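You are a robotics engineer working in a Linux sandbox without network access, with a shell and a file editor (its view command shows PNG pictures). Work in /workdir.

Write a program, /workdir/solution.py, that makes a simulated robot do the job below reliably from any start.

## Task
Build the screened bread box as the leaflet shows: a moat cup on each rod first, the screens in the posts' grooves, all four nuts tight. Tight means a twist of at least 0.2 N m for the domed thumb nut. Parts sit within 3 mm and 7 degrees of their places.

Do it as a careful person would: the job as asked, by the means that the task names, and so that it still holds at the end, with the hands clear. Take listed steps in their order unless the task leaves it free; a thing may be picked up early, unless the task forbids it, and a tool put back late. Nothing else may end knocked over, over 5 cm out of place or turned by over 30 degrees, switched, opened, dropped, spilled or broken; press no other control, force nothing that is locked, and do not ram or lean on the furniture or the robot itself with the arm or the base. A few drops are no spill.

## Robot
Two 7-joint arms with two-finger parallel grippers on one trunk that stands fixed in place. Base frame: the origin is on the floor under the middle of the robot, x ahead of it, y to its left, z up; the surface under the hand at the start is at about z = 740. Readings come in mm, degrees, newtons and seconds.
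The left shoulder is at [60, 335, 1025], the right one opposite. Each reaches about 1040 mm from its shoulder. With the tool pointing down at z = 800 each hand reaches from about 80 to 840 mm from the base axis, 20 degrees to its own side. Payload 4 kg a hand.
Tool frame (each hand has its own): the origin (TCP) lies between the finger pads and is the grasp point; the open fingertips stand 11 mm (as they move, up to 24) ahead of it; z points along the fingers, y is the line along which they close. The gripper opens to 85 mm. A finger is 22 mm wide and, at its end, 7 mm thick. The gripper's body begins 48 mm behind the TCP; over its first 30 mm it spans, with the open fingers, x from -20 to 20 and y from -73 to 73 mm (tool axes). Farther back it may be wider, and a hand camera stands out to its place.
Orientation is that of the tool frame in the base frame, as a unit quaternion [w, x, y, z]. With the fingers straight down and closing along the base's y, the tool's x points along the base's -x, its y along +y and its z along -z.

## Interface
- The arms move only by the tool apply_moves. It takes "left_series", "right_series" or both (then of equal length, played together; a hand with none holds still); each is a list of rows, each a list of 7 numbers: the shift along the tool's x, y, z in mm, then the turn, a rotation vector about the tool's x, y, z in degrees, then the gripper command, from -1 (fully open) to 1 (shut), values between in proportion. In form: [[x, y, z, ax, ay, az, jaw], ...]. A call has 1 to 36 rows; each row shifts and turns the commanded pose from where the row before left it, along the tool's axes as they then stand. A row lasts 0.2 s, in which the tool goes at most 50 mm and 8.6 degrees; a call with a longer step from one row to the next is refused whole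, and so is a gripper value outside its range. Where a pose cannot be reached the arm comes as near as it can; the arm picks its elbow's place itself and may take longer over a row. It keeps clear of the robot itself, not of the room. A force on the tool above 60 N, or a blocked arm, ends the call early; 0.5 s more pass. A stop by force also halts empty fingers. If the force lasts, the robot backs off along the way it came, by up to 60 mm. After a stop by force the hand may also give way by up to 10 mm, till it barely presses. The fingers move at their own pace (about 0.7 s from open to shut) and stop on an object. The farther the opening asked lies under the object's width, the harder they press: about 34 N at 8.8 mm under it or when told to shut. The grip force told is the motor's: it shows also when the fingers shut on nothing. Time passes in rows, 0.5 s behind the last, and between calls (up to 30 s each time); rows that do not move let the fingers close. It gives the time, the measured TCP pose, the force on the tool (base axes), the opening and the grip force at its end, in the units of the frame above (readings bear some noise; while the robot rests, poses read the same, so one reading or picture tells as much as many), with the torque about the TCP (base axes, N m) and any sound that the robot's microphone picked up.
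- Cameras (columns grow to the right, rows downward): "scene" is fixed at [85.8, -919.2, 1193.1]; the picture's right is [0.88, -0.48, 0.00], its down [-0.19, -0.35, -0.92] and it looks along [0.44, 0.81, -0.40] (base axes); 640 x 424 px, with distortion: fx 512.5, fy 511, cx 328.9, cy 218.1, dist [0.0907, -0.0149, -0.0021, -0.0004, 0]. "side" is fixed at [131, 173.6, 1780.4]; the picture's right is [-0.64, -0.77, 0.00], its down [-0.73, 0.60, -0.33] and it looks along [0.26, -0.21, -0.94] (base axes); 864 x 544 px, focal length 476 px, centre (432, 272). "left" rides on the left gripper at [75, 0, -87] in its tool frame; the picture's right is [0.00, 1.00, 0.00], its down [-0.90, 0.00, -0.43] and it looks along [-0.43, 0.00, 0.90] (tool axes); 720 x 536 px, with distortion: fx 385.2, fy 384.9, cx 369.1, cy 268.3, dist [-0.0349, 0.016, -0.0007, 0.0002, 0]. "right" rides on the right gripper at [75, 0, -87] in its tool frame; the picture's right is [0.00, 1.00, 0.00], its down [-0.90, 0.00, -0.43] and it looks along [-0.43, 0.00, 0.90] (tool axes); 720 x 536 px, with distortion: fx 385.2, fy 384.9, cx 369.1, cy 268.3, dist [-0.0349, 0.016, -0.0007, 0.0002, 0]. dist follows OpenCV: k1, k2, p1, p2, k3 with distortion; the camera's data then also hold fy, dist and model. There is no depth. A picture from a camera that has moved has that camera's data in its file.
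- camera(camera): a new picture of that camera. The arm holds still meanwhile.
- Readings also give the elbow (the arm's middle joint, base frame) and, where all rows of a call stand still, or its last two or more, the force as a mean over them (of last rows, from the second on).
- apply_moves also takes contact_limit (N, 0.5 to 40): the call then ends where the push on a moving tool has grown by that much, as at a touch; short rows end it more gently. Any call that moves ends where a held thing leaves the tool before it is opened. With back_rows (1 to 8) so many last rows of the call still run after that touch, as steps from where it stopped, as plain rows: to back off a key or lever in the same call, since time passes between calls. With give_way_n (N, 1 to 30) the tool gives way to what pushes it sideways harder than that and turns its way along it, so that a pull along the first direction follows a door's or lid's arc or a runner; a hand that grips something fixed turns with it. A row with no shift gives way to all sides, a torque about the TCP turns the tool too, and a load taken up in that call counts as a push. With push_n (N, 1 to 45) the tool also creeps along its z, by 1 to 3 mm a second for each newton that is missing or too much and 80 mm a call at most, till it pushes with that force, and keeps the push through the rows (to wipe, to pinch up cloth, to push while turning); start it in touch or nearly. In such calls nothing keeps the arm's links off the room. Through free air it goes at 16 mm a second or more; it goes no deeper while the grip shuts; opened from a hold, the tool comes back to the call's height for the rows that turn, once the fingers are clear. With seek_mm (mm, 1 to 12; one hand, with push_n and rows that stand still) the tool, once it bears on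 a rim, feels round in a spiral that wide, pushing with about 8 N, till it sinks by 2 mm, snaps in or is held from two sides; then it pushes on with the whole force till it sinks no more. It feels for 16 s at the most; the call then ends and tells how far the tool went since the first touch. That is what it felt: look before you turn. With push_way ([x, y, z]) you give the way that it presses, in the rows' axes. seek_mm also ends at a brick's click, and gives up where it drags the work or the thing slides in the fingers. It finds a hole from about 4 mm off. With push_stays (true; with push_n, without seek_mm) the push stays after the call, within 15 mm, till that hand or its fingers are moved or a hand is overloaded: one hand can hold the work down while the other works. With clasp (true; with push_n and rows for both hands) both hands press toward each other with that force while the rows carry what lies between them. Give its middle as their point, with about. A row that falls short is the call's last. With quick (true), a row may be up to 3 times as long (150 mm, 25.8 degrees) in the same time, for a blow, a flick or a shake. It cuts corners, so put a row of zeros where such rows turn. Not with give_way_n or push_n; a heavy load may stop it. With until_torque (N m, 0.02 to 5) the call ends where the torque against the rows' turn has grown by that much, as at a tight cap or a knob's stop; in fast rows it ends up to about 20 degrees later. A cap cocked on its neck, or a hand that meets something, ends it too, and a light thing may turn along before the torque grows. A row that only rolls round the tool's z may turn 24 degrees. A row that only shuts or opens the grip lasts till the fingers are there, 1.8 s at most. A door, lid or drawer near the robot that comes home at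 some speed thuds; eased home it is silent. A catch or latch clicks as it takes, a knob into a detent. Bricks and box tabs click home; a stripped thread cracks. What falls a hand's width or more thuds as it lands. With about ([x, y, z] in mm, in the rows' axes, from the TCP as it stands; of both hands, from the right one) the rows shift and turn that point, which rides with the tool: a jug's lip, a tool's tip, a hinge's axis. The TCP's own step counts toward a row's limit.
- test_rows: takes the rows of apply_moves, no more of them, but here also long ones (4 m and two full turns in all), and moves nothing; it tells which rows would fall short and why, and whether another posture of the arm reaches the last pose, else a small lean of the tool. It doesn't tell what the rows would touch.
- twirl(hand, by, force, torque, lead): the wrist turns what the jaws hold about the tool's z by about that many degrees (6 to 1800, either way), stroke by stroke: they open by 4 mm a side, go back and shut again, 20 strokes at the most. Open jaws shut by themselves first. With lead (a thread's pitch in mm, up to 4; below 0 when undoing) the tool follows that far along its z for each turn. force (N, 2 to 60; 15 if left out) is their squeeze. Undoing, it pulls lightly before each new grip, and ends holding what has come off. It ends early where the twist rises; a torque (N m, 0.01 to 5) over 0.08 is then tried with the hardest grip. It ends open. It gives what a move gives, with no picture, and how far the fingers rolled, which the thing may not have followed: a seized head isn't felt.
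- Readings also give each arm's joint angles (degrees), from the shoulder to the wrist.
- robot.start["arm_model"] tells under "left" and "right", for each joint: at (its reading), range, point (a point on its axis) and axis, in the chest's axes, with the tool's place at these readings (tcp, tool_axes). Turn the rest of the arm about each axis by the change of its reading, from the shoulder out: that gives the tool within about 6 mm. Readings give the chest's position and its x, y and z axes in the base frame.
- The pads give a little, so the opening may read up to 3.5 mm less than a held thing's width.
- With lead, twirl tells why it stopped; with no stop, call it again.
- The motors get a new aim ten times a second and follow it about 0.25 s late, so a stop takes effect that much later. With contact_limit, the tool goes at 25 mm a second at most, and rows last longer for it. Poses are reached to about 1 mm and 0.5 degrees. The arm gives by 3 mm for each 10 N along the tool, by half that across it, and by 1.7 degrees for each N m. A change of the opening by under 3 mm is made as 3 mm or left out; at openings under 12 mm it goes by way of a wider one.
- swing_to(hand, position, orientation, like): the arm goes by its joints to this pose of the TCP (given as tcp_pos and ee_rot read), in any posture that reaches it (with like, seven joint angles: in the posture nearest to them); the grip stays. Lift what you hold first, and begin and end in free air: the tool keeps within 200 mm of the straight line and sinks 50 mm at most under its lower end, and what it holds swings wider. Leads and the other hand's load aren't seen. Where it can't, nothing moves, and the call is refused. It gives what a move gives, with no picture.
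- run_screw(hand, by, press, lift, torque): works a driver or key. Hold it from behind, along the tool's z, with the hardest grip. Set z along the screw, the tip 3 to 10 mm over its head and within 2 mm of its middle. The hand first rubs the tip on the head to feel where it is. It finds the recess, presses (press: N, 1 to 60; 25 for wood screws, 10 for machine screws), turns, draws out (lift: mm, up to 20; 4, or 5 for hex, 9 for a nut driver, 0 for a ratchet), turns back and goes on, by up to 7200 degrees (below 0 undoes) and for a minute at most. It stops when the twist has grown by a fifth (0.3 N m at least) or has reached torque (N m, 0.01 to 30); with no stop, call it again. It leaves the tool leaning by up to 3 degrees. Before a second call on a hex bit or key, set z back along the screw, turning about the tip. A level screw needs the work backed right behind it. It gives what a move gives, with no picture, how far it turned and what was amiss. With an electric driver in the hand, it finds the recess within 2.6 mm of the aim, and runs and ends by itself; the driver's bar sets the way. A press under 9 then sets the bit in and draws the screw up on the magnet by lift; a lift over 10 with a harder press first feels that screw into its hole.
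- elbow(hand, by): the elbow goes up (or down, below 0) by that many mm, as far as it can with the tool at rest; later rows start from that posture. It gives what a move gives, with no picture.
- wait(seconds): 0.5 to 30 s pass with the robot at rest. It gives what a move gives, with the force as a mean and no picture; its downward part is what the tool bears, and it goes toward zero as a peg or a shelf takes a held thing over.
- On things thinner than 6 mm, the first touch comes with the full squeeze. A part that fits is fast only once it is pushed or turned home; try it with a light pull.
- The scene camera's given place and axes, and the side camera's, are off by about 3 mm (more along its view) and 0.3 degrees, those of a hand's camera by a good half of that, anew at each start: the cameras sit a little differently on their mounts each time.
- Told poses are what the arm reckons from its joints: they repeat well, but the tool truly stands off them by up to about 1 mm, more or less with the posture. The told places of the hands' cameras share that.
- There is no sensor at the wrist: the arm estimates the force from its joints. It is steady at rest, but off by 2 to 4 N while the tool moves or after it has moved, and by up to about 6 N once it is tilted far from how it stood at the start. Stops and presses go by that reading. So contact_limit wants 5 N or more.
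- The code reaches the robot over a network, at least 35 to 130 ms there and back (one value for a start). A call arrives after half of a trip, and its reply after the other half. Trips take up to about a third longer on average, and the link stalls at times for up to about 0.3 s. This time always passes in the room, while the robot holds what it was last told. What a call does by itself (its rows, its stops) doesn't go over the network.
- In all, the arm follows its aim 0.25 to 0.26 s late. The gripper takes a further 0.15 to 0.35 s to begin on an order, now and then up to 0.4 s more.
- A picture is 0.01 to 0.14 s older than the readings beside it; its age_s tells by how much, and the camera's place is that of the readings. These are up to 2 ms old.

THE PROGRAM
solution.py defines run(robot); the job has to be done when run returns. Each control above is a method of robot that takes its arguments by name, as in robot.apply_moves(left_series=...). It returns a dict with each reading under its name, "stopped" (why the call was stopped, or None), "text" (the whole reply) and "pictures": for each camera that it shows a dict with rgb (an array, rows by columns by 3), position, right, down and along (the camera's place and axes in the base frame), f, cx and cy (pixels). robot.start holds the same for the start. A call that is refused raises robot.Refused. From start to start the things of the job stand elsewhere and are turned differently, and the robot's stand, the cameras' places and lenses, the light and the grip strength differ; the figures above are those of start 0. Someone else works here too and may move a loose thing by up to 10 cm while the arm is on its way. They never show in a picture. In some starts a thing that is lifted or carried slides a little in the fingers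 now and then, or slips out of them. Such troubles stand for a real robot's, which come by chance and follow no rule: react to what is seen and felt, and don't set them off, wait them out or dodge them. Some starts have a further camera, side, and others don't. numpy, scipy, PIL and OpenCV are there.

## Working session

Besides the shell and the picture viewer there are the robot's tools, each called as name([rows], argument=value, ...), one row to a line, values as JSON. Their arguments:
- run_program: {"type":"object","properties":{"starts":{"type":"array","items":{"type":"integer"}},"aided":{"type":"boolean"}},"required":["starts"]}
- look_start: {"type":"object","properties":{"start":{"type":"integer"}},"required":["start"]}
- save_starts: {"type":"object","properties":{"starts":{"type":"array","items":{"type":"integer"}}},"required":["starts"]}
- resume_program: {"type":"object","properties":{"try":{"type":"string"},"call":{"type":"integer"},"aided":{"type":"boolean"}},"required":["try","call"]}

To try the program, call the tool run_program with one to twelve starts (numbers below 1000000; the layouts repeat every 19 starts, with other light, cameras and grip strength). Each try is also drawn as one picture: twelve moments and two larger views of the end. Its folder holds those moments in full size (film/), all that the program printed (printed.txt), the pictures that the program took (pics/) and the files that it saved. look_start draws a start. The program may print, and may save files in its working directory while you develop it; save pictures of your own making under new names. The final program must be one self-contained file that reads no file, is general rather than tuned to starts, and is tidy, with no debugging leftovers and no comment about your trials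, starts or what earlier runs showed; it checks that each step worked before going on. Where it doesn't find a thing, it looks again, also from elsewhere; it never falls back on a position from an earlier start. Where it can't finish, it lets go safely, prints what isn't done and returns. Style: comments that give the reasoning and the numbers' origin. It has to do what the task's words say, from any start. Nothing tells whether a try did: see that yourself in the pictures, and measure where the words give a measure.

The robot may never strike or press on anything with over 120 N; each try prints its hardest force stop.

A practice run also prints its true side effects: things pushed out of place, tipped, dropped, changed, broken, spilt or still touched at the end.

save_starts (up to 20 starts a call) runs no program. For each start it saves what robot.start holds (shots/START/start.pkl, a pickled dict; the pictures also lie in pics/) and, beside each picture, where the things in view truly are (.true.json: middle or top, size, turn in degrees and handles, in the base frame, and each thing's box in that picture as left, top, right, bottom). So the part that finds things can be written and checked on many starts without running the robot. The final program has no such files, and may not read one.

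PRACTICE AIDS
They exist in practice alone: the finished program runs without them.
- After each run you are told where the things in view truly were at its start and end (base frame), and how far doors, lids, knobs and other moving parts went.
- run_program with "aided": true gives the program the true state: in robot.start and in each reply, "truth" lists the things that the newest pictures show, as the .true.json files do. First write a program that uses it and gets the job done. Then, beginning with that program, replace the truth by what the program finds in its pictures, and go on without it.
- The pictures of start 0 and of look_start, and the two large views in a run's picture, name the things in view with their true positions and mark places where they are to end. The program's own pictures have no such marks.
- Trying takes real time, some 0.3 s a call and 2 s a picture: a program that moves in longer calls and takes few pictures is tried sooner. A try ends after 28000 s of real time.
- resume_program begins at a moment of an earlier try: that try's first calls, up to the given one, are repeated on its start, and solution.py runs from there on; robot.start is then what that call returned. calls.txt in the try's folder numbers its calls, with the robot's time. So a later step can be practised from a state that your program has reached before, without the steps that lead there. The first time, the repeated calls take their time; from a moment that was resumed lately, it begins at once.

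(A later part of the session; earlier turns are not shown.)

```bash
cd /workdir; sed -n 1,400p src/g_job.py
```

```text
# ------------------------------------------------------------------ the job

TABLE_BOX = box((190, 1000), (-1400, 700), (TABLE - 40, TABLE - 3))
# Camera places (x, y, z) and the tool's bearing and lean for a look over the left half of the
# table; those for the right half are their mirror images. Later looks are from a little aside.
SURVEY = [(340, 330, 1150, 0, -18), (360, 60, 1150, 0, -18), (450, 20, 1120, 80, 0),
          (560, 60, 1160, 170, -25), (560, 330, 1160, 180, -25), (500, 400, 1120, 260, 0)]
SURVEY_SHIFTS = (0, 0), (30, 60), (-20, -30)
WORK_AREA = (500, 0), (280, 600)         # its middle, and how far it reaches from there
LEVELS = {PLINTH: [PLINTH_TOP], FLOOR: [8], ROOF: [8, 14]}   # the heights of their flat tops
HOVER = 5                                # a part is lined up this far over where it may catch


def slips(part):
    """Poses in the hand that a search might not get to from where a part was last seen. A tall
    part may have slid far down, a board may sag, and a touch at its end tips a screen."""
    poses = [part.link.expected @ shift(z=-sink) for sink in np.arange(8, part.shape.height / 3, 8)]
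    if part.shape.flat:
        pads, axis = shift(z=12), X / 2 if part.shape in (FLOOR, ROOF) else Y
        poses += [pads @ turn(axis, angle) @ inv(pads) @ part.link.pose for angle in (-16, -8, 8, 16)]
    return poses


class Scene:
    """What is known of the things on the table, and the looking and getting about that it takes."""

    def __init__(self, robot):
        state = dict(robot.start)
        self.arms = left, right = [Arm(robot, name, state) for name in ('left', 'right')]
        left.other, right.other = right, left
        self.fixtures, self.plinth, self.things = {'table': [TABLE_BOX], 'robot': [TRUNK, NECK]}, None, []
        self.spots = None                # where there is table to set a part down on
        self.survey_shifts = itertools.cycle(SURVEY_SHIFTS)

    def built(self):
        return [self.plinth] + [thing for thing in self.things if thing.carrier is self.plinth]

    def doubtful(self):
        return [thing for thing in self.built()[1:] if thing.seat is None]

    def loose(self, shape=None):
        return [thing for thing in self.things
                if thing.carrier is None and thing is not self.plinth and shape in (None, thing.shape)]

    def obstacles(self, *without):
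        return np.concatenate([*self.fixtures.values(), solid(thing for thing in self.things if thing not in without)])

    # -------------------------------------------------------------- getting about

    def swing_room(self, arm, joints):
        return swing_room(arm, arm.joints, joints, np.concatenate([self.obstacles(), arm.other.boxes()]))

    def park(self, arm):
        if abs(arm.joints - HOME).max() < 8:
            return
        for _ in range(3):
            if self.swing_room(arm, HOME) > SWING_GAP:
                break
            arm.move(shift(-15, 20 * arm.side, 40) @ arm.aim)
        arm.swing(HOME)

    def park_both(self):
        for arm in sorted(self.arms, key=lambda arm: -self.swing_room(arm, HOME)):
            self.park(arm)

    def travel(self, arm, joints):
        """Takes one arm to a posture, and the other one out of its way."""
        if self.swing_room(arm.other, HOME) < SWING_GAP:
            self.park(arm)
        self.park(arm.other)
        if self.swing_room(arm, joints) < SWING_GAP:
            self.park(arm)
        arm.swing(joints)

    def draw_in(self):
        """Lifts both hands over whatever may be on the table, before any of it has been seen."""
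        for arm in self.arms:
            x, y, z = arm.aim[:3, 3]
            drawn = shift(min(480 - x, 0), arm.side * max(200 - arm.side * y, 0), max(1080 - z, 0))
            arm.move(raised(arm.aim, 1030), drawn @ arm.aim)

    # -------------------------------------------------------------- looking

    def look_around(self):
        shots, (dx, dy) = [], next(self.survey_shifts)
        for arm in self.arms:
            tools = [shift(x + dx, arm.side * (y + dy), z) @ downward(arm.side * yaw, lean) @ shift(*-CAMERA[:3, 3])
                     for x, y, z, yaw, lean in SURVEY]
            joints, _ = posture_for(arm, tools, self.obstacles())
            if joints is None:
                raise Trouble(f'the {arm.name} arm finds no way to look over the table')
            self.travel(arm, joints)
            for tool in tools:
                arm.move(tool)
                shots.append(arm.look())
        return shots

    def find_plinth(self, shots):
        """Once a board hides the plinth from above, that board shows where it has got to."""
        boards = [thing for thing in self.things if thing.seat is not None and thing.shape in (FLOOR, ROOF)]
        shape, foot = (boards[-1].shape, boards[-1].pose[2, 3]) if boards else (PLINTH, TABLE)
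        # It looks the same from both sides. Its front is the side toward the robot, or the right.
        front = yaw_of(self.plinth.pose) if self.plinth else -135
        guesses = [upright((*found.pose[:2, 3], TABLE), front + wrap(yaw_of(found.pose) - front, 180))
                   for found in choose(candidates(shape, foot, shots, [], *WORK_AREA, 14), 1)]
        if guesses and not self.plinth:
            self.plinth = Thing(PLINTH, guesses.pop(), sliding(PLINTH, 5, 2))
        elif self.plinth:
            relocate(self.plinth.link, self.built(), shots, [], sliding(PLINTH, 5, 2), guesses)
            settle(self.plinth, 5)
        if not self.plinth or evidence(sightings(self.built(), shots, [], 3)) < 0:
            raise Trouble('the plinth is not to be seen')

    def find_doubtful(self, shots):
        """A part that was left to the plinth in some trouble is on its seat, stuck over it, or gone."""
        for part in self.doubtful():
            link, rises = part.link, np.arange(8, TABLE + ROD_TIP + 8 - part.pose[2, 3], 8)
            relocate(link, [part], shots, self.things, link.spread, [shift(z=rise) @ link.pose for rise in rises])
            beside_rod = part.shape.round and np.linalg.norm((link.pose - link.expected)[:2, 3]) > 4
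            link.expected = link.pose
            note('doubtful', self, shots, part, match=round(agreement(sightings([part], shots, self.things, 3)), 2))
            if beside_rod or agreement(sightings([part], shots, self.things, 3)) < 1.5 * part.shape.chance:
                self.things.remove(part)

    def note_fixtures(self, shots):
        """The stands, the risers under the boards and the rack of the screens, as first seen."""
        self.fixtures.setdefault('stands', stands(shots, self.plinth))
        for board in self.loose(FLOOR) + self.loose(ROOF):
            self.fixtures.setdefault(board.shape.name, placed(at_height(board.pose, TABLE), [box(66, 60, (0, 20))]))
        screens = [screen for screen in self.loose(LONG_SCREEN) + self.loose(SHORT_SCREEN) if not screen.fallen]
        if len(screens) == 4:
            x, y, _ = np.mean([screen.pose[:3, 3] for screen in screens], 0)
            rack = upright((x, y, TABLE), yaw_of(screens[0].pose))
            self.fixtures.setdefault('rack', placed(rack, [box(57, 71, (0, 45))]))

    def dropped(self, step, shots):
        """Candidates for a part that lies any way up, on the table, on the plinth or on a board."""
        if step.shape.flat:
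            return fallen_screens(step.shape, shots, self.things) if step in SCREENS else []
        places = [(TABLE, *WORK_AREA)] + [(support.pose[2, 3] + level, support.pose[:2, 3], 120)
                                          for support in self.things for level in LEVELS.get(support.shape, ())]
        # The rack and the risers have bars of the same wood as a post.
        bars = [self.fixtures[name] for name in ('rack', FLOOR.name, ROOF.name) if name in self.fixtures]
        ways = [(shape, 5, []) for shape in step.shape.kin] + [(FALLEN_POST, 14, bars)] * (step is POSTS)
        return [candidate for (foot, *area), (shape, *options) in itertools.product(places, ways)
                for candidate in candidates(shape, foot, shots, self.things, *area, *options)]

    def find_parts(self, step, shots):
        """Takes those that plainly stand as they were laid out, and for the rest the best guesses."""
        missing = len(step.seats) - sum(thing.shape.whole is step.shape for thing in self.things)
        if missing:
            ranked = candidates(step.shape, step.foot, shots, self.things, *WORK_AREA, 2 * missing + 12)
            plain = choose([each for each in ranked if each.match > 1.5 * step.shape.chance], missing)
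            self.things += plain if len(plain) == missing else choose(ranked + self.dropped(step, shots), missing, plain)

    def survey(self):
        """Finds the plinth and the parts that are not fitted. Returns whether all were found."""
        shots = self.look_around()
        self.find_plinth(shots)
        self.things = self.built()
        self.find_doubtful(shots)
        # The big things come first: they tell how the cameras sit, and they hide small ones.
        for step in BOARDS:
            self.find_parts(step, shots)
        fit(self.things, shots, blurs=(4, 2.5, 1.5, 1))
        for step in *SCREENS, POSTS, CUPS, NUTS:
            self.find_parts(step, shots)
        fit(self.things, shots, blurs=(1.5, 1))
        for thing in self.loose():
            tell_apart(thing, shots, self.things)
        for thing in [self.plinth] + self.loose():
            settle(thing, 0.5)
        for arm in self.arms:        # a dozen pictures have told six times better how the camera sits
            arm.mount = Link(arm.mount.pose, MOUNT_SPREAD / 6)
        self.note_fixtures(shots)
        self.spots = table_spots(shots, self.plinth)
        note('survey', self, shots)
        return len(self.things) == 1 + sum(len(step.seats) for step in LEAFLET)

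    def check_loose(self, part, arm):
        """Measures a part on the table from close by; it and its neighbours have to be where they were."""
        shots = [arm.look()]
        if part.shape is POST or part.shape.whole.round:
            tell_apart(part, shots, self.things, part.shape.kin)
        else:
            search(part.link, [part], shots, self.things, sliding(part.shape, 2, 3))
        settle(part, 2)
        seen = fit(self.things, shots)
        note('close', self, shots, part, near=[(s.thing.shape.name[:4], s.count, round(agreement([s]), 2)) for s in seen])
        if evidence(seen, part) < 0:
            raise Trouble(f'the {part.shape.name} is not where it was')
        for each in seen:        # right before the lens, even half a mm would spoil the match
            if each.count > 80 and each.pixels_per_mm < 4 and agreement([each]) < each.thing.shape.chance / 2:
                raise Trouble(f'a {each.thing.shape.name} is no longer where it was')

    def measure(self, part, eyes, with_box=True, earlier=()):
        """Measures a held or fitted part against what is built so far, with the cameras of the
        arms in eyes and any earlier shots. Returns whether it was seen."""
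        if part.carrier in self.arms and not part.carrier.holds:
            raise Trouble(f'the {part.shape.name} has slipped out of the fingers')
        shots, built = [*earlier, *(arm.look() for arm in eyes)], self.built() if with_box else []
        for thing in built:
            if thing.seat is not None and thing is not part:
                thing.reseat()
        if with_box:         # the plinth is loose, and any touch may have nudged it
            relocate(self.plinth.link, built, shots, self.things, sliding(PLINTH, 2.5, 1.2))
            for shot in shots:
                search(shot.links[0], built, [shot], self.things, TOOL_SPREAD)
            settle(self.plinth, 1.5)
        relocate(part.link, [part], shots, self.things, part.link.spread, slips(part) if part.carrier in self.arms else [])
        if part.shape is POST and part.carrier is self.plinth and part.seat is None:
            tell_apart(part, shots, self.things)
            part.link.expected = part.link.pose
        seen = fit(list(dict.fromkeys([part, *built])), shots, self.things, (2, 1.2, 0.8))
        settle(self.plinth, 0.5)
        note('measure', self, shots, part, match=[(s.count, round(agreement([s]), 2)) for s in seen if s.thing is part],
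             built=[round(agreement([s for s in seen if s.thing is not part and s.shot is shot]), 2) for shot in shots])
        if with_box and evidence([each for each in seen if each.thing is not part]) < 0:
            raise Trouble('the plinth is not where it was')
        # A hand sees the flat part that it holds edge on, which fits many a wrong pose. So a view
        # that shows much of such a part has to bear it out by itself.
        broad = [each for each in seen if each.thing is part and each.count > 150 and part.shape.flat]
        return evidence(seen, part) > 0 and all(agreement([each]) > 1.2 * part.shape.chance for each in broad)


class Insertion:
    """Gets the part that a hand holds over the plinth down onto its seat, and lets it go."""

    def __init__(self, job, step, leg):
        self.job, self.step, self.arm, self.grip, self.part = job, step, leg.arm, leg.grip, leg.origin.part
        self.seat, self.eyes = step.seats[leg.goal.seat] @ leg.goal.spin, [leg.arm]

    def target(self, height):
        """Where the part belongs while it is height over its seat."""
        pose = self.job.plinth.pose @ self.seat
        if self.step in SCREENS:
            # Posts have play on their rods, so the grooves are taken as they were measured.
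            grooves = [moved(post.pose, np.array(groove)) for post in self.job.seated[POSTS].values()
                       for groove in ((8, 0, 105), (0, 8, 105))]
            a, b = (min(grooves, key=lambda groove: np.linalg.norm(groove - moved(pose, np.array([end, 0, 105]))))
                    for end in np.array([-1, 1]) * self.part.shape.patch[1])
            pose = frame((a + b) / 2 - 105 * Z, b - a, Z)
        if self.part.shape.round:
            pose = frame(pose[:3, 3], self.part.pose[:3, 0], Z)
        return shift(z=height) @ pose

    @property
    def height(self):
        return self.part.pose[2, 3] - self.target(0)[2, 3]

    def aim_at(self, height, change=np.eye(4)):
        return self.arm.aim_for(self.target(height) @ change @ inv(self.part.link.pose))

    def measure(self):
        if not self.job.measure(self.part, self.eyes):
            raise Trouble(f'the {self.part.shape.name} is not to be seen in the hand')

    def watch(self, tried):
        """Brings the free hand's camera to where it sees the part go in, and not along a line of
        sight that was tried before."""
        job, arm, part, seat = self.job, self.arm, self.part, self.target(0)
        poses = along([arm.aim] + [pose for pose, _ in placing(self.grip, seat, self.step.short)], 40, 20)
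        trace, _ = arm.chain.follow(arm.joints[None], poses)
        obstacles = np.concatenate([job.obstacles(), *placed(poses, hand_boxes(40)), *arm.chain.links(trace[:, 0])])
        hover, edges = self.target(self.step.entry + HOVER), part.shape.edges[::7, 0]
        screening = np.concatenate([solid(job.built()[1:]), arm.boxes(), placed(seat @ self.grip.hold, hand_boxes(20))])
        points = np.concatenate([moved(hover, edges), moved(seat, edges)])
        if self.step in BOARDS:              # a board hides the plinth from above
            points = np.concatenate([moved(hover @ shift(z=part.shape.height), edges),
                                     moved(job.plinth.pose, PLINTH.edges[::9, 0])])
            screening = np.concatenate([screening, placed(hover, part.shape.boxes)])
        # The working hand's camera tells little along its own sight, and it sees a screen edge on.
        blind = [seat[:3, 0]] * 2 if self.step in SCREENS else [unit((part.pose - arm.aim @ CAMERA)[:3, 3])]
        job.park(arm.other)
        joints = viewpoint(arm.other, points, np.array(blind + tried), self.step.elevations, screening, obstacles)
        self.eyes = [arm]
        if joints is None:
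            note('no viewpoint')
        if joints is not None:
            arm.other.swing(joints)
            self.eyes.append(arm.other)
            tried.append(unit(points.mean(0) - (arm.other.aim @ CAMERA)[:3, 3]))

    @property
    def miss(self):
        """The farthest that any of the part's edges lies off its place, sideways."""
        points = self.part.shape.edges[:, 0]
        return np.linalg.norm((moved(self.part.pose, points) - moved(self.target(0), points))[:, :2], axis=1).max()

    def hover(self, height):
        arm, goal = self.arm, self.aim_at(height + HOVER)
        arm.go(raised(arm.aim, goal[2, 3] + 3), shift(z=3) @ goal, goal, mm=5, degrees=2, contact_limit=15)
        self.measure()
        note('line', miss=difference(self.part.pose, self.target(height + HOVER)).round(2), offset=round(self.miss, 2))

    def line_up(self):
        """Returns whether the part has come to hover over its seat. A screen passes the rods by
        only 4 mm, so one that is nearly that far off is first set right over their tips."""
        for _ in range(3):
            if self.step in SCREENS and self.miss > 3:
                self.hover(ROD_TIP - POST_SEAT)
            self.hover(self.step.entry)
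            if self.miss < 1.1:
                break
        return self.miss < 3

    def wiggle(self):
        """Rubs a big part round on whatever has caught it, by about the play that it has to find.
        The robot's own seeking pushes so hard that the part would tip in the fingers."""
        middle, start = self.part.pose, self.arm.aim
        poses = [middle @ upright(min(0.5 + k / 18, 1.4) * turn(Z, 50 * k)[:3, 0], 0.45 * np.sin(k / 2.5))
                 @ inv(middle) @ start for k in range(30)]
        self.arm.move(*poses, start)

    def enter(self):
        """Feels the part onto its rods or into its grooves, and returns whether it went. A rod is
        thinner for its last 12 mm, and the holes have about 0.8 mm of play where it widens."""
        arm, past = self.arm, max(self.step.entry - 18, self.step.short - 1)
        self.measure()
        for attempt in range(4):
            if not self.line_up():
                continue
            # A steady error in the measurement would spoil all tries alike, so later ones go round it.
            goal = shift(*0.8 * (attempt > 0) * turn(Z, 120 * attempt)[:3, 0]) @ self.aim_at(past)
            stopped = arm.touch(at_height(goal, arm.aim[2, 3] - 3), goal)
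            self.measure()
            note('down', height=round(self.height, 1), stopped=stopped and stopped[:50], force=arm.state[arm.name + '_force'])
            if self.height > past + 3:
                if self.step in BOARDS + SCREENS:
                    self.wiggle()
                    arm.move(goal, mm=2.5, contact_limit=5)
                else:
                    arm.feel()
                self.measure()
                note('down', felt=round(self.height, 1))
            if self.height < past + 3:
                return True
        arm.go(raised(arm.aim, self.aim_at(self.step.entry + 20)[2, 3]), mm=6)
        return False

    def slide(self):
        """Lowers the part, now that rods or grooves guide it."""
        arm, short = self.arm, self.step.short
        for attempt in range(6):
            if self.height < short + 1.3:
                break
            change = np.eye(4)
            if self.step is POSTS:
                # The floor board's rim passes 0.5 mm from the post's two outer faces, so its foot
                # is swung inward by 2 mm as it goes by there; later tries vary that.
                inward = turn(Z, 45 + 30 * (0, 1, -1)[attempt % 3])[:3, 0]
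                change = shift(*inward * (2 + attempt / 5)) @ turn(np.cross(inward, Z), 0.9)
            if self.height > short + 20:
                arm.move(self.aim_at(short + 15), mm=4, contact_limit=12)
            stopped = arm.move(self.aim_at(short + 8, change), self.aim_at(short - 1, change), mm=2.5, degrees=0.5, contact_limit=8 + attempt)
            self.measure()
            note('down', slid=round(self.height, 1), stopped=stopped and stopped[:50], force=arm.state[arm.name + '_force'])
        if self.height > short + 1.3:
            raise Trouble(f'the {self.part.shape.name} catches {self.height:.0f} mm over its seat')
        if self.step is POSTS:        # back out toward the rim, which leaves the screens the most room
            arm.move(self.aim_at(0.5, shift(-0.3, -0.3)))

    def leave_to_plinth(self):
        """From now on the part counts as lying on the plinth, and is looked for at its seat."""
        pose = self.target(self.step.short * (self.step is NUTS))
        self.part.carrier, self.part.link = self.job.plinth, Link(inv(self.job.plinth.pose) @ pose, spread_of(2, 2))

    def let_go(self):
        arm, seat = self.arm, shift(z=self.step.short * (self.step is NUTS)) @ self.job.plinth.pose @ self.seat
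        slipped = shift(*(arm.link.pose - seat @ self.grip.hold)[:2, 3])
        route = [(arm.aim_for(slipped @ pose), opening) for pose, opening in leaving(self.grip, seat)]
        arm.grip(route[0][1])
        self.leave_to_plinth()
        arm.follow(route[1:-1], 12)
        arm.go(route[-1][0])

    def run(self):
        tried = []
        try:
            while True:
                self.watch(tried)
                if self.enter():
                    break
                if len(tried) == 3 or len(self.eyes) == 1:
                    raise Trouble(f'the {self.part.shape.name} does not go in')
            self.slide()
        except Trouble:
            if not self.arm.holds and self.height < self.step.entry + HOVER + 3:
                self.leave_to_plinth()       # it may well have slid down to its seat
            raise
        self.let_go()
        if not (self.job.measure(self.part, self.eyes) and self.job.confirm(self.step, self.part)):
            raise Trouble(f'the {self.part.shape.name} does not sit right')


class Job(Scene):
    def __init__(self, robot):
        super().__init__(robot)
```

```bash
cd /workdir; sed -n 401,800p src/g_job.py; cat dev.py rec.py mock.py
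```

```text
        self.seated = {step: {} for step in LEAFLET}     # step: {number of the seat: part}
        self.squared = []                                # posts found square with all screens in
        self.tight = set()                               # numbers of seats
        self.leg = None                                  # the one under way
        self.doubts = collections.Counter()
        self.lost_at = np.zeros(3)                       # where a part last slipped out

    # -------------------------------------------------------------- handling

    def hold(self, leg):
        """From now on the part rides with the hand. The pads fix it across their faces, but it may
        slide and turn between them."""
        part, spread = leg.origin.part, spread_of((3, 0.7, 3), (1.5, 3, 1.5), leg.grip.hold)
        self.leg, part.carrier, part.link = leg, leg.arm, Link(inv(leg.grip.hold), spread)

    def take(self, leg, step=None):
        """Returns whether the part is in the hand; it is not if the close look upsets the plan."""
        self.leg, arm, grip, part = leg, leg.arm, leg.grip, leg.origin.part
        shape = part.shape
        note('way', what=part.shape.name, arm=arm.name, at=part.pose[:3, 3].round(), seat=leg.goal.seat, to=leg.goal.pose[:3, 3].round(), worth=round(leg.worth))
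        self.travel(arm, leg.joints)
        pose, opening = taking(grip, leg.origin.pose)[1]
        arm.go(pose, opening=opening)
        if part.carrier is None:
            self.check_loose(part, arm)
        elif not self.measure(part, [arm]):
            self.things.remove(part)
            raise Trouble(f'the {part.shape.name} is not on the plinth')
        origin = leg.origin._replace(pose=part.pose @ leg.origin.spin)
        route = taking(grip, origin.pose)
        if part.carrier and self.confirm(step, part) or room(route, self.obstacles(part)) < 1 \
                or part.shape is not shape or abs(wrap(yaw_of(origin.pose) - yaw_of(leg.origin.pose))) > 25:
            arm.go(raised(arm.aim, HIGH))
            return False
        route = [(arm.aim_for(pose), opening) for pose, opening in route[1:]]
        shut = [opening for _, opening in route].index(SHUT)
        arm.follow(route[:shut], 10)
        if grip.presses:         # 2 mm beyond the touch make about 6 N
            arm.touch(arm.aim @ shift(z=9), mm=1)
            arm.move(arm.aim @ shift(z=2))
        arm.grasp(part, leg.grip.width)
        self.hold(leg._replace(origin=origin if part.carrier is None else origin._replace(route=None)))
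        arm.follow(route[shut + 1:-1], 10)
        arm.go(shift(z=min(45, route[-1][0][2, 3] - arm.aim[2, 3])) @ arm.aim, mm=12)
        arm.go(route[-1][0], mm=25)
        return True

    def carry(self, leg):
        """Carries a part toward its goal, the higher the lower it is seen to hang in the fingers."""
        arm, part = leg.arm, leg.origin.part
        if not self.measure(part, [arm], with_box=False):
            raise Trouble(f'the {part.shape.name} is not to be seen in the hand')
        sunk = shift(z=max((arm.link.pose @ part.link.expected - part.pose)[2, 3], 0))
        note('sunk', mm=round(sunk[2, 3], 1))
        end = leg.goal.route(leg.grip, leg.goal.pose)[0][0]
        arm.go(*carrying(sunk @ arm.aim, sunk @ end, leg.long_way), mm=30)

    def take_over(self, leg):
        arm, giver, part = leg.arm, leg.arm.other, leg.origin.part
        note('way', what='over', arm=arm.name, worth=round(leg.worth))
        arm.swing(leg.joints)
        arm.grip(36)
        from_above = arm.look()
        arm.go(receiving(leg.grip, leg.origin.pose)[1][0])
        if not self.measure(part, self.arms, with_box=False, earlier=[from_above]):
            raise Trouble(f'the {part.shape.name} is not to be seen in the hand')
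        arm.follow([(arm.aim_for(pose), opening) for pose, opening in receiving(leg.grip, part.pose @ leg.origin.spin)[1:]], 8)
        arm.grasp(part, leg.grip.width)
        giver.grip(36)
        self.hold(leg)
        giver.follow([(giver.aim @ shift(z=-60), 36)], 10)
        self.park(giver)

    def put_down(self, leg, aside):
        """Lowers a part till it meets the table, lets go, and looks whether it rests as meant."""
        arm, part = leg.arm, leg.origin.part
        if not self.measure(part, [arm], with_box=False):
            raise Trouble(f'the {part.shape.name} is not to be seen in the hand')
        slipped = leg.goal.pose @ inv(part.link.pose) @ inv(leg.goal.pose @ leg.grip.hold)
        route = [(slipped @ pose, opening) for pose, opening in leaving(leg.grip, leg.goal.pose)]
        arm.go(shift(z=35) @ route[0][0], mm=20)
        arm.touch(shift(z=-1.5) @ route[0][0])
        if arm.aim[2, 3] > route[0][0][2, 3] + 7:
            raise Trouble(f'the {part.shape.name} meets something over the table')
        arm.grip(route[0][1])
        part.shape, part.carrier = aside.shape, None
        part.link = Link(leg.goal.pose @ inv(aside.rest), sliding(part.shape, 2, 5))
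        arm.follow(route[1:-1], 12)
        self.check_loose(part, arm)
        arm.go(raised(arm.aim, HIGH))

    def put_back(self, leg):
        """Takes a part that is still in the hand back the way it came, and lets go of it there.
        Where there is no such way, it is lowered onto what is under it."""
        arm, route = leg.arm, taking(leg.grip, leg.origin.pose)
        if leg.origin.route is not taking:
            arm.move(at_height(arm.aim, HIGH - 100), mm=4, contact_limit=5)
            return
        arm.move(raised(arm.aim, route[-1][0][2, 3]), mm=6, contact_limit=20)
        self.park(arm.other)
        back = carrying(route[-1][0], leg.goal.route(leg.grip, leg.goal.pose)[0][0], leg.long_way)
        arm.go(*back[nearest(back, arm.aim)::-1], mm=30)
        for pose, opening in route[-2::-1]:
            arm.move(pose, opening=opening, mm=6, degrees=2, contact_limit=6)

    def free_hands(self):
        """Gets both hands empty, out of the work and parked, however things stand."""
        leg, self.leg = self.leg, None
        for part in [thing for thing in self.things if thing.carrier in self.arms]:
            self.things.remove(part)
            self.lost_at = part.pose[:3, 3]
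            if leg.arm.holds:
                self.put_back(leg)
        for arm in self.arms:
            if arm.aim[2, 3] < HIGH - 1 or arm.opening == SHUT:
                arm.grip(min(arm.width + 12, FULL_OPENING))
                arm.move(arm.aim @ shift(z=-45), mm=8, contact_limit=15)
                arm.move(raised(arm.aim, HIGH + 20), mm=15)
        self.park_both()

    # -------------------------------------------------------------- the steps

    def confirm(self, step, part):
        """Notes a part as seated if it was measured within the task's 3 mm and 7 degrees of a
        free seat. A nut is only stuck on its rod so far."""
        for number, seat in enumerate(step.seats):
            pose = inv(seat) @ part.link.pose
            turned = 0 if part.shape.round else abs(wrap(yaw_of(pose), part.shape.period))
            miss = pose[:3, 3] - Z * step.short * (step is NUTS)
            if number not in self.seated[step] and np.linalg.norm(miss) < 3 and np.hypot(turned, tilt_of(pose)) < 7:
                note('seated', miss=miss.round(1), turned=round(turned, 1), tilt=round(tilt_of(pose), 1))
                self.seated[step][number] = part
                spins = [seat @ spin for spin in part.shape.spins]
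                part.seat = part.link.pose if step is NUTS else spins[nearest(spins, part.link.pose)]
                part.reseat()
                return True
        return False

    def origins(self, parts, obstacles):
        """Of a fallen post, the end nearer to where it slipped out is taken to be its foot."""
        ends = [End(taking, part.pose @ spin, obstacles(part), spin, part) for part in parts for spin in part.spins]
        return [end._replace(cost=10 * (end.part.shape is FALLEN_POST and (self.lost_at - end.pose[:3, 3]) @ end.pose[:3, 0] < 0))
                for end in ends]

    def way_to_seat(self, step, parts, obstacles):
        around = obstacles(*parts) if len(parts) == 1 else obstacles()
        goals = [End(functools.partial(placing, short=step.short), self.plinth.pose @ seat @ spin, around, spin, seat=number)
                 for number, seat in enumerate(step.seats) if number not in self.seated[step] for spin in step.shape.spins]
        return plan_way(self.arms, step, self.origins(parts, obstacles), goals, self.doubts)

    def way_aside(self, parts, obstacles):
        """A leg that takes one of the parts to an open spot, and how it will rest there, or None."""
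        around, spots = obstacles(), [shift(*spot) for spot in self.spots]
        costs = abs(self.spots[:, 1]) / 100 - clearance(placed(spots, [box(15, 15, (0, 100))]), around[1:], 100) / 10
        chosen = []
        for k in np.argsort(costs):      # the six most open ones that are well apart
            if len(chosen) < 6 and all(np.linalg.norm(self.spots[k] - self.spots[other]) > 70 for other in chosen):
                chosen.append(k)
        for aside in SET_ASIDE.get(parts[0].shape, []):
            goals = [End(placing, spots[k] @ turn(Z, yaw) @ aside.rest, around, cost=costs[k] - costs.min())
                     for k in chosen for yaw in range(0, 360, 45)]
            goals = [goal for goal in goals if clearance(placed([goal.pose], parts[0].shape.boxes), around[1:])[0] > 10]
            leg = plan_leg(self.arms, aside.grips, self.origins(parts, obstacles), goals, self.doubts)
            if leg:
                return leg, aside
        return None

    def set_aside(self, parts):
        """Returns whether there was a way to set one of the parts aside."""
        way = self.way_aside(parts, self.obstacles)
        if way and self.take(way[0]):
            self.carry(way[0])
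            self.put_down(*way)
        return way is not None

    def clear_nuts(self):
        """Fetches the nuts that the finished box would put out of reach."""
        gone = [thing for thing in self.loose() if thing.shape is not NUT]
        walls = placed(self.plinth.pose, [box(105, 85, (FLOOR_SEAT, NUT_SEAT))])
        for nut in self.loose(NUT):
            if not self.way_to_seat(NUTS, [nut], lambda *parts: np.concatenate([self.obstacles(*gone, *parts), walls])):
                self.set_aside([nut])

    def make_way(self, step, parts):
        """Sets aside one of some parts that no hand can bring to its seat, or else a neighbour
        that is in the way."""
        if self.set_aside(parts):
            return
        near = [thing for thing in self.loose() if thing not in parts and thing.shape in SET_ASIDE]
        near.sort(key=lambda thing: np.linalg.norm(thing.pose[:3, 3] - parts[0].pose[:3, 3]) - thing.shape.height)

        def cleared(*without):
            return self.obstacles(*without, *near[:3])

        helps = self.way_aside(parts, cleared) or parts[0].shape is step.shape and self.way_to_seat(step, parts, cleared)
        if not (helps and any(self.set_aside([thing]) for thing in near[:3])):
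            raise Trouble(f'there is no way for a {parts[0].shape.name} to its seat')

    def fit_part(self, step):
        """A part that is on the plinth but not known to sit right comes first, a fallen one last."""
        doubtful = self.doubtful()
        if doubtful and self.confirm(step, doubtful[0]):
            return
        if doubtful and step is ROOFS:
            return self.rub_down(doubtful[0])
        if step in SCREENS and not doubtful:
            for post in self.seated[POSTS].values():
                if abs(post.turned) > 3.5:
                    self.square(post)
        loose = [thing for thing in self.loose() if thing.shape.whole is step.shape]
        parts = doubtful or [part for part in loose if not part.fallen] or loose[:1]
        if not parts:
            raise Trouble(f'no {step.shape.name} is to be seen')
        legs = parts[0].shape is step.shape and self.way_to_seat(step, parts, self.obstacles)
        if not legs:
            self.make_way(step, parts)
        elif self.take(legs[0], step):
            self.carry(legs[0])
            for leg in legs[1:]:
                self.take_over(leg)
                self.carry(leg)
            Insertion(self, step, legs[-1]).run()

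    def rub_down(self, roof):
        """A roof that is let go a mm aside hangs where the rods widen, with no room for a finger
        under it. So the fingertips press on it and feel round, and drag it along till it sinks."""
        plan = plan_strokes(self.arms, roof.pose, PRESSING, [np.eye(4)], [STROKE_ROW], self.obstacles(roof), self.doubts)
        if not plan:
            raise Trouble('no hand finds room to press the roof down')
        arm, joints, grip, _, _ = plan
        note('way', what='rub', arm=arm.name, grip=PRESSING.index(grip))
        self.doubts[arm, grip] += 1          # any further try presses elsewhere
        self.travel(arm, joints)
        above, touching = (roof.pose @ pose for pose, _ in grip.take[:2])
        arm.go(shift(z=15) @ touching, opening=SHUT, mm=15)
        arm.move(shift(z=-3) @ touching, mm=3, contact_limit=6)
        arm.feel()
        arm.go(shift(z=25) @ arm.aim, mm=10)
        arm.grip(FULL_OPENING)
        low = arm.look()
        arm.go(raised(above, HIGH + 50))
        roof.link = Link(roof.link.pose, spread_of((1, 1, 5), (2, 2, 0.5)))
        if self.measure(roof, [arm], earlier=[low]):
            self.confirm(ROOFS, roof)

    def square(self, post):
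        """A screen that goes in only half a mm aside turns its post by 4 degrees, and the task
        allows 7. So this looks at a seated post from close by, and turns it back."""
        plan = plan_strokes(self.arms, self.plinth.pose @ post.seat, CORNER_GRIPS, [turn(Z, STROKE_ROW)],
                            [2 * STROKE_ROW], self.obstacles(post), self.doubts)
        if not plan:
            return
        arm, joints, grip, _, _ = plan
        note('way', what='square', arm=arm.name, at=post.pose[:3, 3].round(), grip=CORNER_GRIPS.index(grip), turned=round(post.turned, 1))
        self.travel(arm, joints)
        for tries_left in 3, 2, 1, 0:
            arm.go(post.pose @ grip.take[0][0], opening=grip.opening, mm=15)
            post.reseat()
            post.link.spread = spread_of(0.3, (0.2, 0.2, 4))
            if not self.measure(post, [arm]):
                raise Trouble('a post is not to be seen on its rod')
            note('turned', by=round(post.turned, 1))
            if abs(post.turned) < 2 or not tries_left:
                break
            start, end = (arm.aim_for(post.pose @ turn(Z, angle) @ grip.hold) for angle in (0, -post.turned))
            arm.follow([(start, grip.opening)], 10)
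            arm.grasp(post, grip.width)
            arm.move(end, degrees=2)
            arm.grip(grip.opening)
            post.link.pose = post.seat
        arm.go(raised(arm.aim, HIGH))

    def screw_down(self, arm, nut, poses):
< truncated lines 274-385 >
...it('/')[-1].split('_')[0])) if '/000_' not in f] for c in arms}
    for i,(n,k,r) in enumerate(L):
        if n=='camera':
            c=k['camera']
            if c not in arms: continue
            f=files[c].pop(0); p=dict(r['pictures'][c]); p['rgb']=cv2.imread(f)[:,:,::-1].copy()
            fk.reply={'pictures':{c:p}}; sh=arms[c].look(); sh.file=f; sh.arm=arms[c]; sh.i=i
            yield i,arms,sh,r.get('truth',[])
        elif 'refused' not in r and i:
            st.update(r)
            for c,a in arms.items():
                if k.get('hand')==c or c+'_series' in k: a.link=Link(a.pose,TOOL_SPREAD)
def true_things(truths):
    T=[]
    for t in truths:
        sh=KIND[t['name']]; p=np.array([*t['centre'][:2],t['foot_top_z'][0]])
        if any(o.shape is sh and np.linalg.norm(o.pose[:3,3]-p)<12 for o in T): continue
        th=Thing(sh,upright(p,t['yaw']),sliding(sh,20,10)); th.true=th.pose; T.append(th)
    return T
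def draw(shot,seen,scale=2,box_=None):
    im=cv2.resize(shot.rgb[:,:,::-1],None,fx=scale,fy=scale,interpolation=cv2.INTER_CUBIC)
    for s in seen:
        if s.shot is not shot: continue
        m=s.pull(np.zeros(1),1.0)[0]
        for p,w in zip(s.pixels,m):
            cv2.circle(im,tuple(np.round(((p+.5)*scale-.5)*8).astype(int).tolist()),8,(0,255,0) if w>.4 else (0,0,255),-1,cv2.LINE_AA,3)
    if box_ is not None:
        x0,y0,x1,y1=[int(v*scale) for v in box_]; im=im[max(y0,0):y1,max(x0,0):x1]
    return im
def draw_boxes(shot,boxes,im,scale=2,col=(255,0,255)):
    for b in boxes:
        for ax in range(3):
            o=[a for a in range(3) if a!=ax]
            for s1 in(1,-1):
                for s2 in(1,-1):
                    P=b[0]+s1*b[1+o[0]]*b[4,o[0]]+s2*b[1+o[1]]*b[4,o[1]]+np.linspace(-1,1,12)[:,None]*b[1+ax]*b[4,ax]
                    px,ok=shot.project(P)
                    for j in range(11):
                        if ok[j] and ok[j+1]: cv2.line(im,tuple((px[j]*scale).astype(int).tolist()),tuple((px[j+1]*scale).astype(int).tolist()),col,1,cv2.LINE_AA)
    return im
SURVEYS=[r.split('/')[-1] for r in sorted(glob.glob('/workdir/runs/01[89]_*'))]
def survey_data(run):
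    R=list(replay(run)); return R[0][1],[r[2] for r in R],true_things([t for r in R for t in r[3]])
SH={s.name:s for s in [*KIND.values(),FALLEN_POST,*NUT.kin,*CUP.kin]}
@functools.lru_cache(2)
def logs(run): return [pickle.load(open(f'/workdir/runs/{run}/{n}.pkl','rb')) for n in('log','snap')]
class Re:
    """rebuilds the job of a logged run just after (after=True) or before a note at a call number"""
    def __init__(s,run,call,after=True,tag=None):
        d=f'/workdir/runs/{run}'; L,S=logs(run); s.L=L
        k=[i for i,x in enumerate(S) if x['call']==call and tag in(None,x['tag'])][0]; now=S[k]; sn=now if after else S[k-1]
        fk=Fake(); fk.start=dict(L[0][2]); job=s.job=Job(fk); st=job.arms[0].state; arms={a.name:a for a in job.arms}
        for a,m in zip(job.arms,sn['mounts']): a.mount=Link(m,MOUNT_SPREAD/6)
        job.fixtures=sn['fixtures'] if isinstance(sn['fixtures'],dict) else {'all':sn['fixtures']}; job.things=[]
        for j,(n,p,c) in enumerate(sn['things']):
            t=Thing(SH[n],p,sliding(SH[n],2,2)); job.things.append(t)
            if n=='plinth': job.plinth=t
            elif c=='plinth': t.carrier=job.plinth; t.link=Link(inv(job.plinth.pose)@p,spread_of(.7,1))
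            if now['things'][j][2] in arms:
                c=now['things'][j][2]; t.carrier=arms[c]; src=sn if sn['things'][j][2]==c else now
                lp=inv(src['tools'][c=='right'])@src['things'][j][1]; t.link=Link(lp,spread_of((3,.7,3),(1.5,3,1.5),inv(lp)))
                if 'expected' in now: t.link.expected=now['expected'][j]
        s.part=job.things[now['part']] if now['part'] is not None else None
        for t in job.things:
            if t.carrier is job.plinth and t is not s.part:
                step=[x for x in LEAFLET if x.shape is t.shape][0]
                c=[(n,seat@sp) for n,seat in enumerate(step.seats) for sp in t.shape.spins]; n,p=c[nearest([p for _,p in c],t.link.pose)]
                if np.linalg.norm((p-t.link.pose)[:2,3])<4 and abs((p-t.link.pose)[2,3])<4+4*(step is NUTS):
                    t.seat=t.link.pose if step is NUTS else p; job.seated[step][n]=t
        files={c:[f for f in sorted(glob.glob(f'{d}/pics/*_{c}.png'),key=lambda f:int(f.split('/')[-1].split('_')[0])) if '/000_' not in f] for c in arms}
        pics=[]; n=len(now['cams'])
        for i,(nm,kw,r) in enumerate(L[:call+1]):
            if nm=='camera': pics.append((kw['camera'],r,files[kw['camera']].pop(0)))
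            elif i and 'refused' not in r: st.update(r)
        for a in job.arms:
            a.aim=a.pose; a.link=Link(a.pose,TOOL_SPREAD)
            if any(t.carrier is a for t in job.things): a.opening=SHUT; a.grasped=a.width
        s.shots=[]; s.truth=[]; s.pics=pics[-n:]; s.fk=fk
        for j,(c,r,f) in enumerate(s.pics):
            if n>3:
                keep=dict(st); i=[i for i,x in enumerate(L) if x[2] is r][0]
                for nm,kw,x in L[1:i]:
                    if nm!='camera' and 'refused' not in x: st.update(x)
                for a in job.arms: a.link=Link(a.pose,TOOL_SPREAD)
            s.shots.append(s.look(c,j)); s.truth+=r.get('truth',[])
            if n>3: st.update(keep); s.shots[-1].links[0].pose=now['cams'][j]@inv(arms[c].mount.pose)
        s.eyes=[arms[c] for c,_,_ in s.pics]
        if after and n<=3:
            for a,p in zip(job.arms,sn['tools']): a.link.pose=p
    def look(s,name,j=None):
        c,r,f=[p for p in s.pics if p[0]==name][0] if j is None else s.pics[j]
        p=dict(r['pictures'][c]); p['rgb']=cv2.imread(f)[:,:,::-1].copy(); s.fk.reply={'pictures':{c:p}}
        sh=Arm.look([a for a in s.job.arms if a.name==c][0]); sh.file=f; return sh
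    def live(s):
        for a in s.job.arms: a.look=(lambda n:lambda:s.last.append(s.look(n)) or s.last[-1])(a.name)
        s.last=[]
    def show(s,out='v1.png',scale=1.3,shots=None,raw=False):
        shots=shots or s.shots; seen=sightings(s.job.things,shots,[],3)
        im=np.hstack([draw(x,[] if raw else seen,scale) for x in shots]); cv2.imwrite(out,im); return seen

# ---- development recorder (not part of the final program) ----
import pickle as _pk, time as _tm, traceback as _tb
np.set_printoptions(suppress=True,linewidth=200,precision=2)
_KIND={'bread box plinth':PLINTH,'rimmed floor board':FLOOR,'green roof board':ROOF,'moat cup':CUP,'grooved post':POST,'long fly screen':LONG_SCREEN,'short fly screen':SHORT_SCREEN,'domed thumb nut':NUT}
_R=None; _NOTES=[]; _SNAP=[]
class _Rec:
    def __init__(s,r):
        s._r=r; s.start=r.start; s.Refused=r.Refused; s.log=[('start',{},s._slim(r.start))]; s.clock=0; s.npic=0
    def _slim(s,d):
        d=dict(d); d['pictures']={c:{k:v for k,v in p.items() if k!='rgb'} for c,p in d.get('pictures',{}).items()}; return d
    def __getattr__(s,n):
        f=getattr(s._r,n)
        def g(*a,**k):
            try: r=f(*a,**k)
            except s.Refused as e:
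                s.log.append((n,k,{'refused':str(e)})); note('refused',n=n,why=str(e)[:100]); raise
            s.log.append((n,k,s._slim(r))); s.clock=r.get('clock',s.clock); s.npic+=n=='camera'
            if r.get('stopped') and 'as much as was asked' not in r['stopped'] and 'torque grew' not in r['stopped']: note('STOP',why=r['stopped'][:150])
            return r
        return g
def _true(shots_n,thing):
    best=None
    for n,k,r in _R.log[-shots_n:]:
        for t in r.get('truth',[]):
            if _KIND.get(t['name']) is thing.shape.whole:
                d=np.array(t['centre'])-moved(thing.pose,np.array([0,0,thing.shape.height/2]))
                if best is None or np.linalg.norm(d)<np.linalg.norm(best[0]): best=d,t
    return best
def note(tag,job=None,shots=(),part=None,**k):
    txt=' '.join(f'{a}={b}' for a,b in k.items()).replace('np.float64','').replace('np.float32','')
    if part is not None:
        txt+=f' at={part.pose[:3,3].round(1)} tilt={tilt_of(part.pose):.1f}'
        t,p=_true(len(shots),part),_true(len(shots),job.plinth)
        if t: txt+=f' true-est={t[0][:2].round(1)} foot={t[1]["foot_top_z"][0]}'
        if p: txt+=f' plinth={p[0][:2].round(1)}'
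    elif tag=='survey':
        txt+=' '.join(f"{t.shape.name[:5]}({t.pose[0,3]:.0f},{t.pose[1,3]:.0f},{yaw_of(t.pose):.0f})" for t in job.things)
    if job is not None:
        _SNAP.append(dict(tag=tag,call=len(_R.log)-1,pic=_R.npic,part=job.things.index(part) if part in job.things else None,
            things=[(t.shape.name,t.pose,getattr(t.carrier,'name',t.carrier and 'plinth')) for t in job.things],fixtures=dict(job.fixtures),expected=[t.link.expected for t in job.things],
            cams=[s.pose for s in shots],mounts=[a.mount.pose for a in job.arms],tools=[a.link.pose for a in job.arms]))
    _NOTES.append(f'{len(_R.log)-1:4d} p{_R.npic} t{_R.clock:.0f} c{_tm.process_time():.0f} {tag} {txt}')
_run=run
def run(robot):
    global _R
    _R=r=_Rec(robot)
    try: _run(r)
    except Exception: _NOTES.append(_tb.format_exc()); print(_tb.format_exc()[-300:])
    finally:
        open('notes.txt','w').write('\n'.join(_NOTES)+'\n'); _pk.dump(r.log,open('log.pkl','wb')); _pk.dump(_SNAP,open('snap.pkl','wb'))
"""kinematic mock: perfect vision, no contacts; reports planning failures, joint limits and near misses"""
import dev
from dev import *
VERB=os.environ.get('V')
W={**pickle.load(open('worlds1.pkl','rb')),**pickle.load(open('worlds2.pkl','rb'))}
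if os.path.exists('w3.pkl'): W.update(pickle.load(open('w3.pkl','rb')))
def load_world(job,n):
    T,F=W[n]; job.things=[Thing(SH[k],p,sliding(SH[k],1,1)) for k,p in T]; job.plinth=job.things[0]; job.fixtures=dict(F); job.spots=pickle.load(open('spots.pkl','rb'))[n]
class Mock:
    class Refused(Exception): pass
    def __init__(s,n):
        from lib_dev import start
        s.start=start(n%19); s.st=dict(s.start); s.time=0; s.job=None; s.warn=[]; s.what=''; s.part=None
        s.A={k:Arm(None,k,s.st) for k in('left','right')}; s.cmd={k:a.pose for k,a in s.A.items()}
        for k,a in s.A.items(): s.set(k,a.joints); s.cmd[k]=a.pose
        s.start=dict(s.st); s.n=0
    def set(s,k,q):
        P=s.A[k].chain.forward(q[None])[0][0]; x,y,z,w=Rotation.from_matrix(P[:3,:3]).as_quat()
        s.st.update({k+'_joint angles':q.tolist(),k+'_tcp_pos':P[:3,3].tolist(),k+'_ee_rot':[w,x,y,z]})
    def reply(s,stopped=None): return dict(s.st,stopped=stopped)
    def check(s,k,Q,kind):
        j=s.job
        if j is None or j.plinth is None: return
        a=[a for a in j.arms if a.name==k][0]; Q=np.array(Q); P=a.chain.forward(Q)[0]
        ob=np.concatenate([*j.fixtures.values(),solid(t for t in j.things if t.carrier is not a and (t is not s.part or kind=='swing'))])
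        H=placed(P,hand_boxes(s.st[k+'_width']))
        g=min(clearance(H[:,4:],ob).min(),clearance(a.chain.links(Q),ob).min())
        o=min(clearance(H,a.other.boxes()).min(),clearance(a.chain.links(Q),a.other.boxes()).min())
        e=a.chain.ease(Q).min()
        if VERB and g<0: k2=int(np.argmin([min(clearance(H[:,4:],b[None]).min(),clearance(a.chain.links(Q),b[None]).min()) for b in ob])); print("HIT",P[0][:3,3],P[-1][:3,3],tilt_of(P[-1]),ob[k2][[0,4]].round().tolist(),[round(clearance(H[:,i:i+1],ob[k2][None]).min()) for i in range(len(H[0]))])
        if g<(8 if kind=='swing' else 1.5) or o<10 or e<2: s.warn.append(f'[{s.what} {k[0]} {kind} gap{g:.0f} arm{o:.0f} ease{e:.0f}]')
    def apply_moves(s,**kw):
        k='left' if 'left_series' in kw else 'right'; rows=kw[k+'_series']; a=s.A[k]; q=a.joints[None]; Q=[]
        assert 0<len(rows)<=36
        for r in rows:
            assert np.linalg.norm(r[:3])<=50 and np.linalg.norm(r[3:6])<=8.6 and abs(r[6])<=1,r
            s.cmd[k]=s.cmd[k]@nudged(np.eye(4),np.array(r[:6]))
            for _ in range(4): q,m=a.chain.toward(q,s.cmd[k]); q=np.clip(q,*a.chain.range.T)
            Q.append(q[0]); s.time+=max(.2,np.linalg.norm(r[:3])/25*('contact_limit' in kw))
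        w=(1-rows[-1][6])*42.5
        s.st[k+'_width']=max(w,s.thick) if w<1 else w
        s.set(k,q[0]); s.time+=.7; s.check(k,Q,'move')
        if 'until_torque' in kw:
            s.n+=1
            if s.n%20>16: return s.reply('torque')
        return s.reply()
    def swing_to(s,hand,position,orientation,like):
        q0=s.A[hand].joints; s.check(hand,np.linspace(q0,like,30),'swing')
        s.set(hand,np.array(like)); s.cmd[hand]=s.A[hand].pose; s.time+=7; return s.reply()
def play_(n):
    r=Mock(n); job=Job(r); r.job=job; r.thick=0; out=[]; t0=time.process_time()
    def note(tag,*a,**k):
        if VERB: print(tag,k)
        if tag=='way':
            r.what=f"{k['what'][:5]}{k.get('seat','')}"; out.append(f"{r.what}:{k['arm'][0]}{k.get('worth',k.get('grip'))}")
        if tag=='no viewpoint': out.append('(blind)')
    dev.note=note
    def survey():
        job.look_around()
        if job.plinth is None: load_world(job,n)
        return True
    job.survey=survey; job.check_loose=lambda *a:True
    def measure(part,eyes,**k):
        if 'earlier' in k and part.shape is NUT: part.link.pose=shift(z=-1.5)@part.link.pose
        r.time+=.3*len(eyes); return True
    job.measure=measure
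    for a in job.arms: a.look=lambda:None
    take=job.take
    def take_(leg,*a): r.thick=leg.grip.width; r.part=leg.origin.part; return take(leg,*a)
    job.take=take_
    tighten=job.tighten
    def tighten_(k): r.part=job.seated[NUTS][k]; r.thick=25; r.n=0; tighten(k)
    job.tighten=tighten_
    square=job.square
    def square_(p): r.part=p; r.thick=31; p.link.pose=p.seat@turn(Z,5); n=len(out); square(p); len(out)==n and out.append('NOSQUARE')
    job.square=square_
    job.draw_in(); job.free_hands(); job.survey()
    for _ in range(20):
        try: job.build(); break
        except Trouble as t:
            out.append(f'!!{t}'); todo=[s for s in LEAFLET if len(job.seated[s])<len(s.seats)]
            if todo:
                step=todo[0]; parts=[p for p in job.things if p.shape is step.shape and p not in job.seated[step].values()]
                seat=[k for k in range(len(step.seats)) if k not in job.seated[step]][0]
                p=parts[0] if parts else Thing(step.shape,np.eye(4),np.eye(6))
                out.append(str(p.pose[:2,3].round()))
                p.carrier=job.plinth; p.link=Link(step.seats[seat],np.eye(6)); job.seated[step][seat]=p; p.seat=p.link.pose
            else: job.tight.add([k for k in (0,2,1,3) if k not in job.tight][0])
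            for a in job.arms: r.set(a.name,HOME); r.cmd[a.name]=r.A[a.name].pose; a.state.update(r.st); a.aim=a.pose; a.link=Link(a.pose,TOOL_SPREAD)
    job.free_hands()
    short=[o for o in out if not o.startswith(('cup','post','long','short','nut')) or 'None' in o] if not os.environ.get('A') else out
    print(n,f't={r.time:.0f} cpu={time.process_time()-t0:.0f}',*short,*dict.fromkeys(r.warn),flush=True)
if __name__=='__main__':
    for n in map(int,sys.argv[1:]): play_(n)
```

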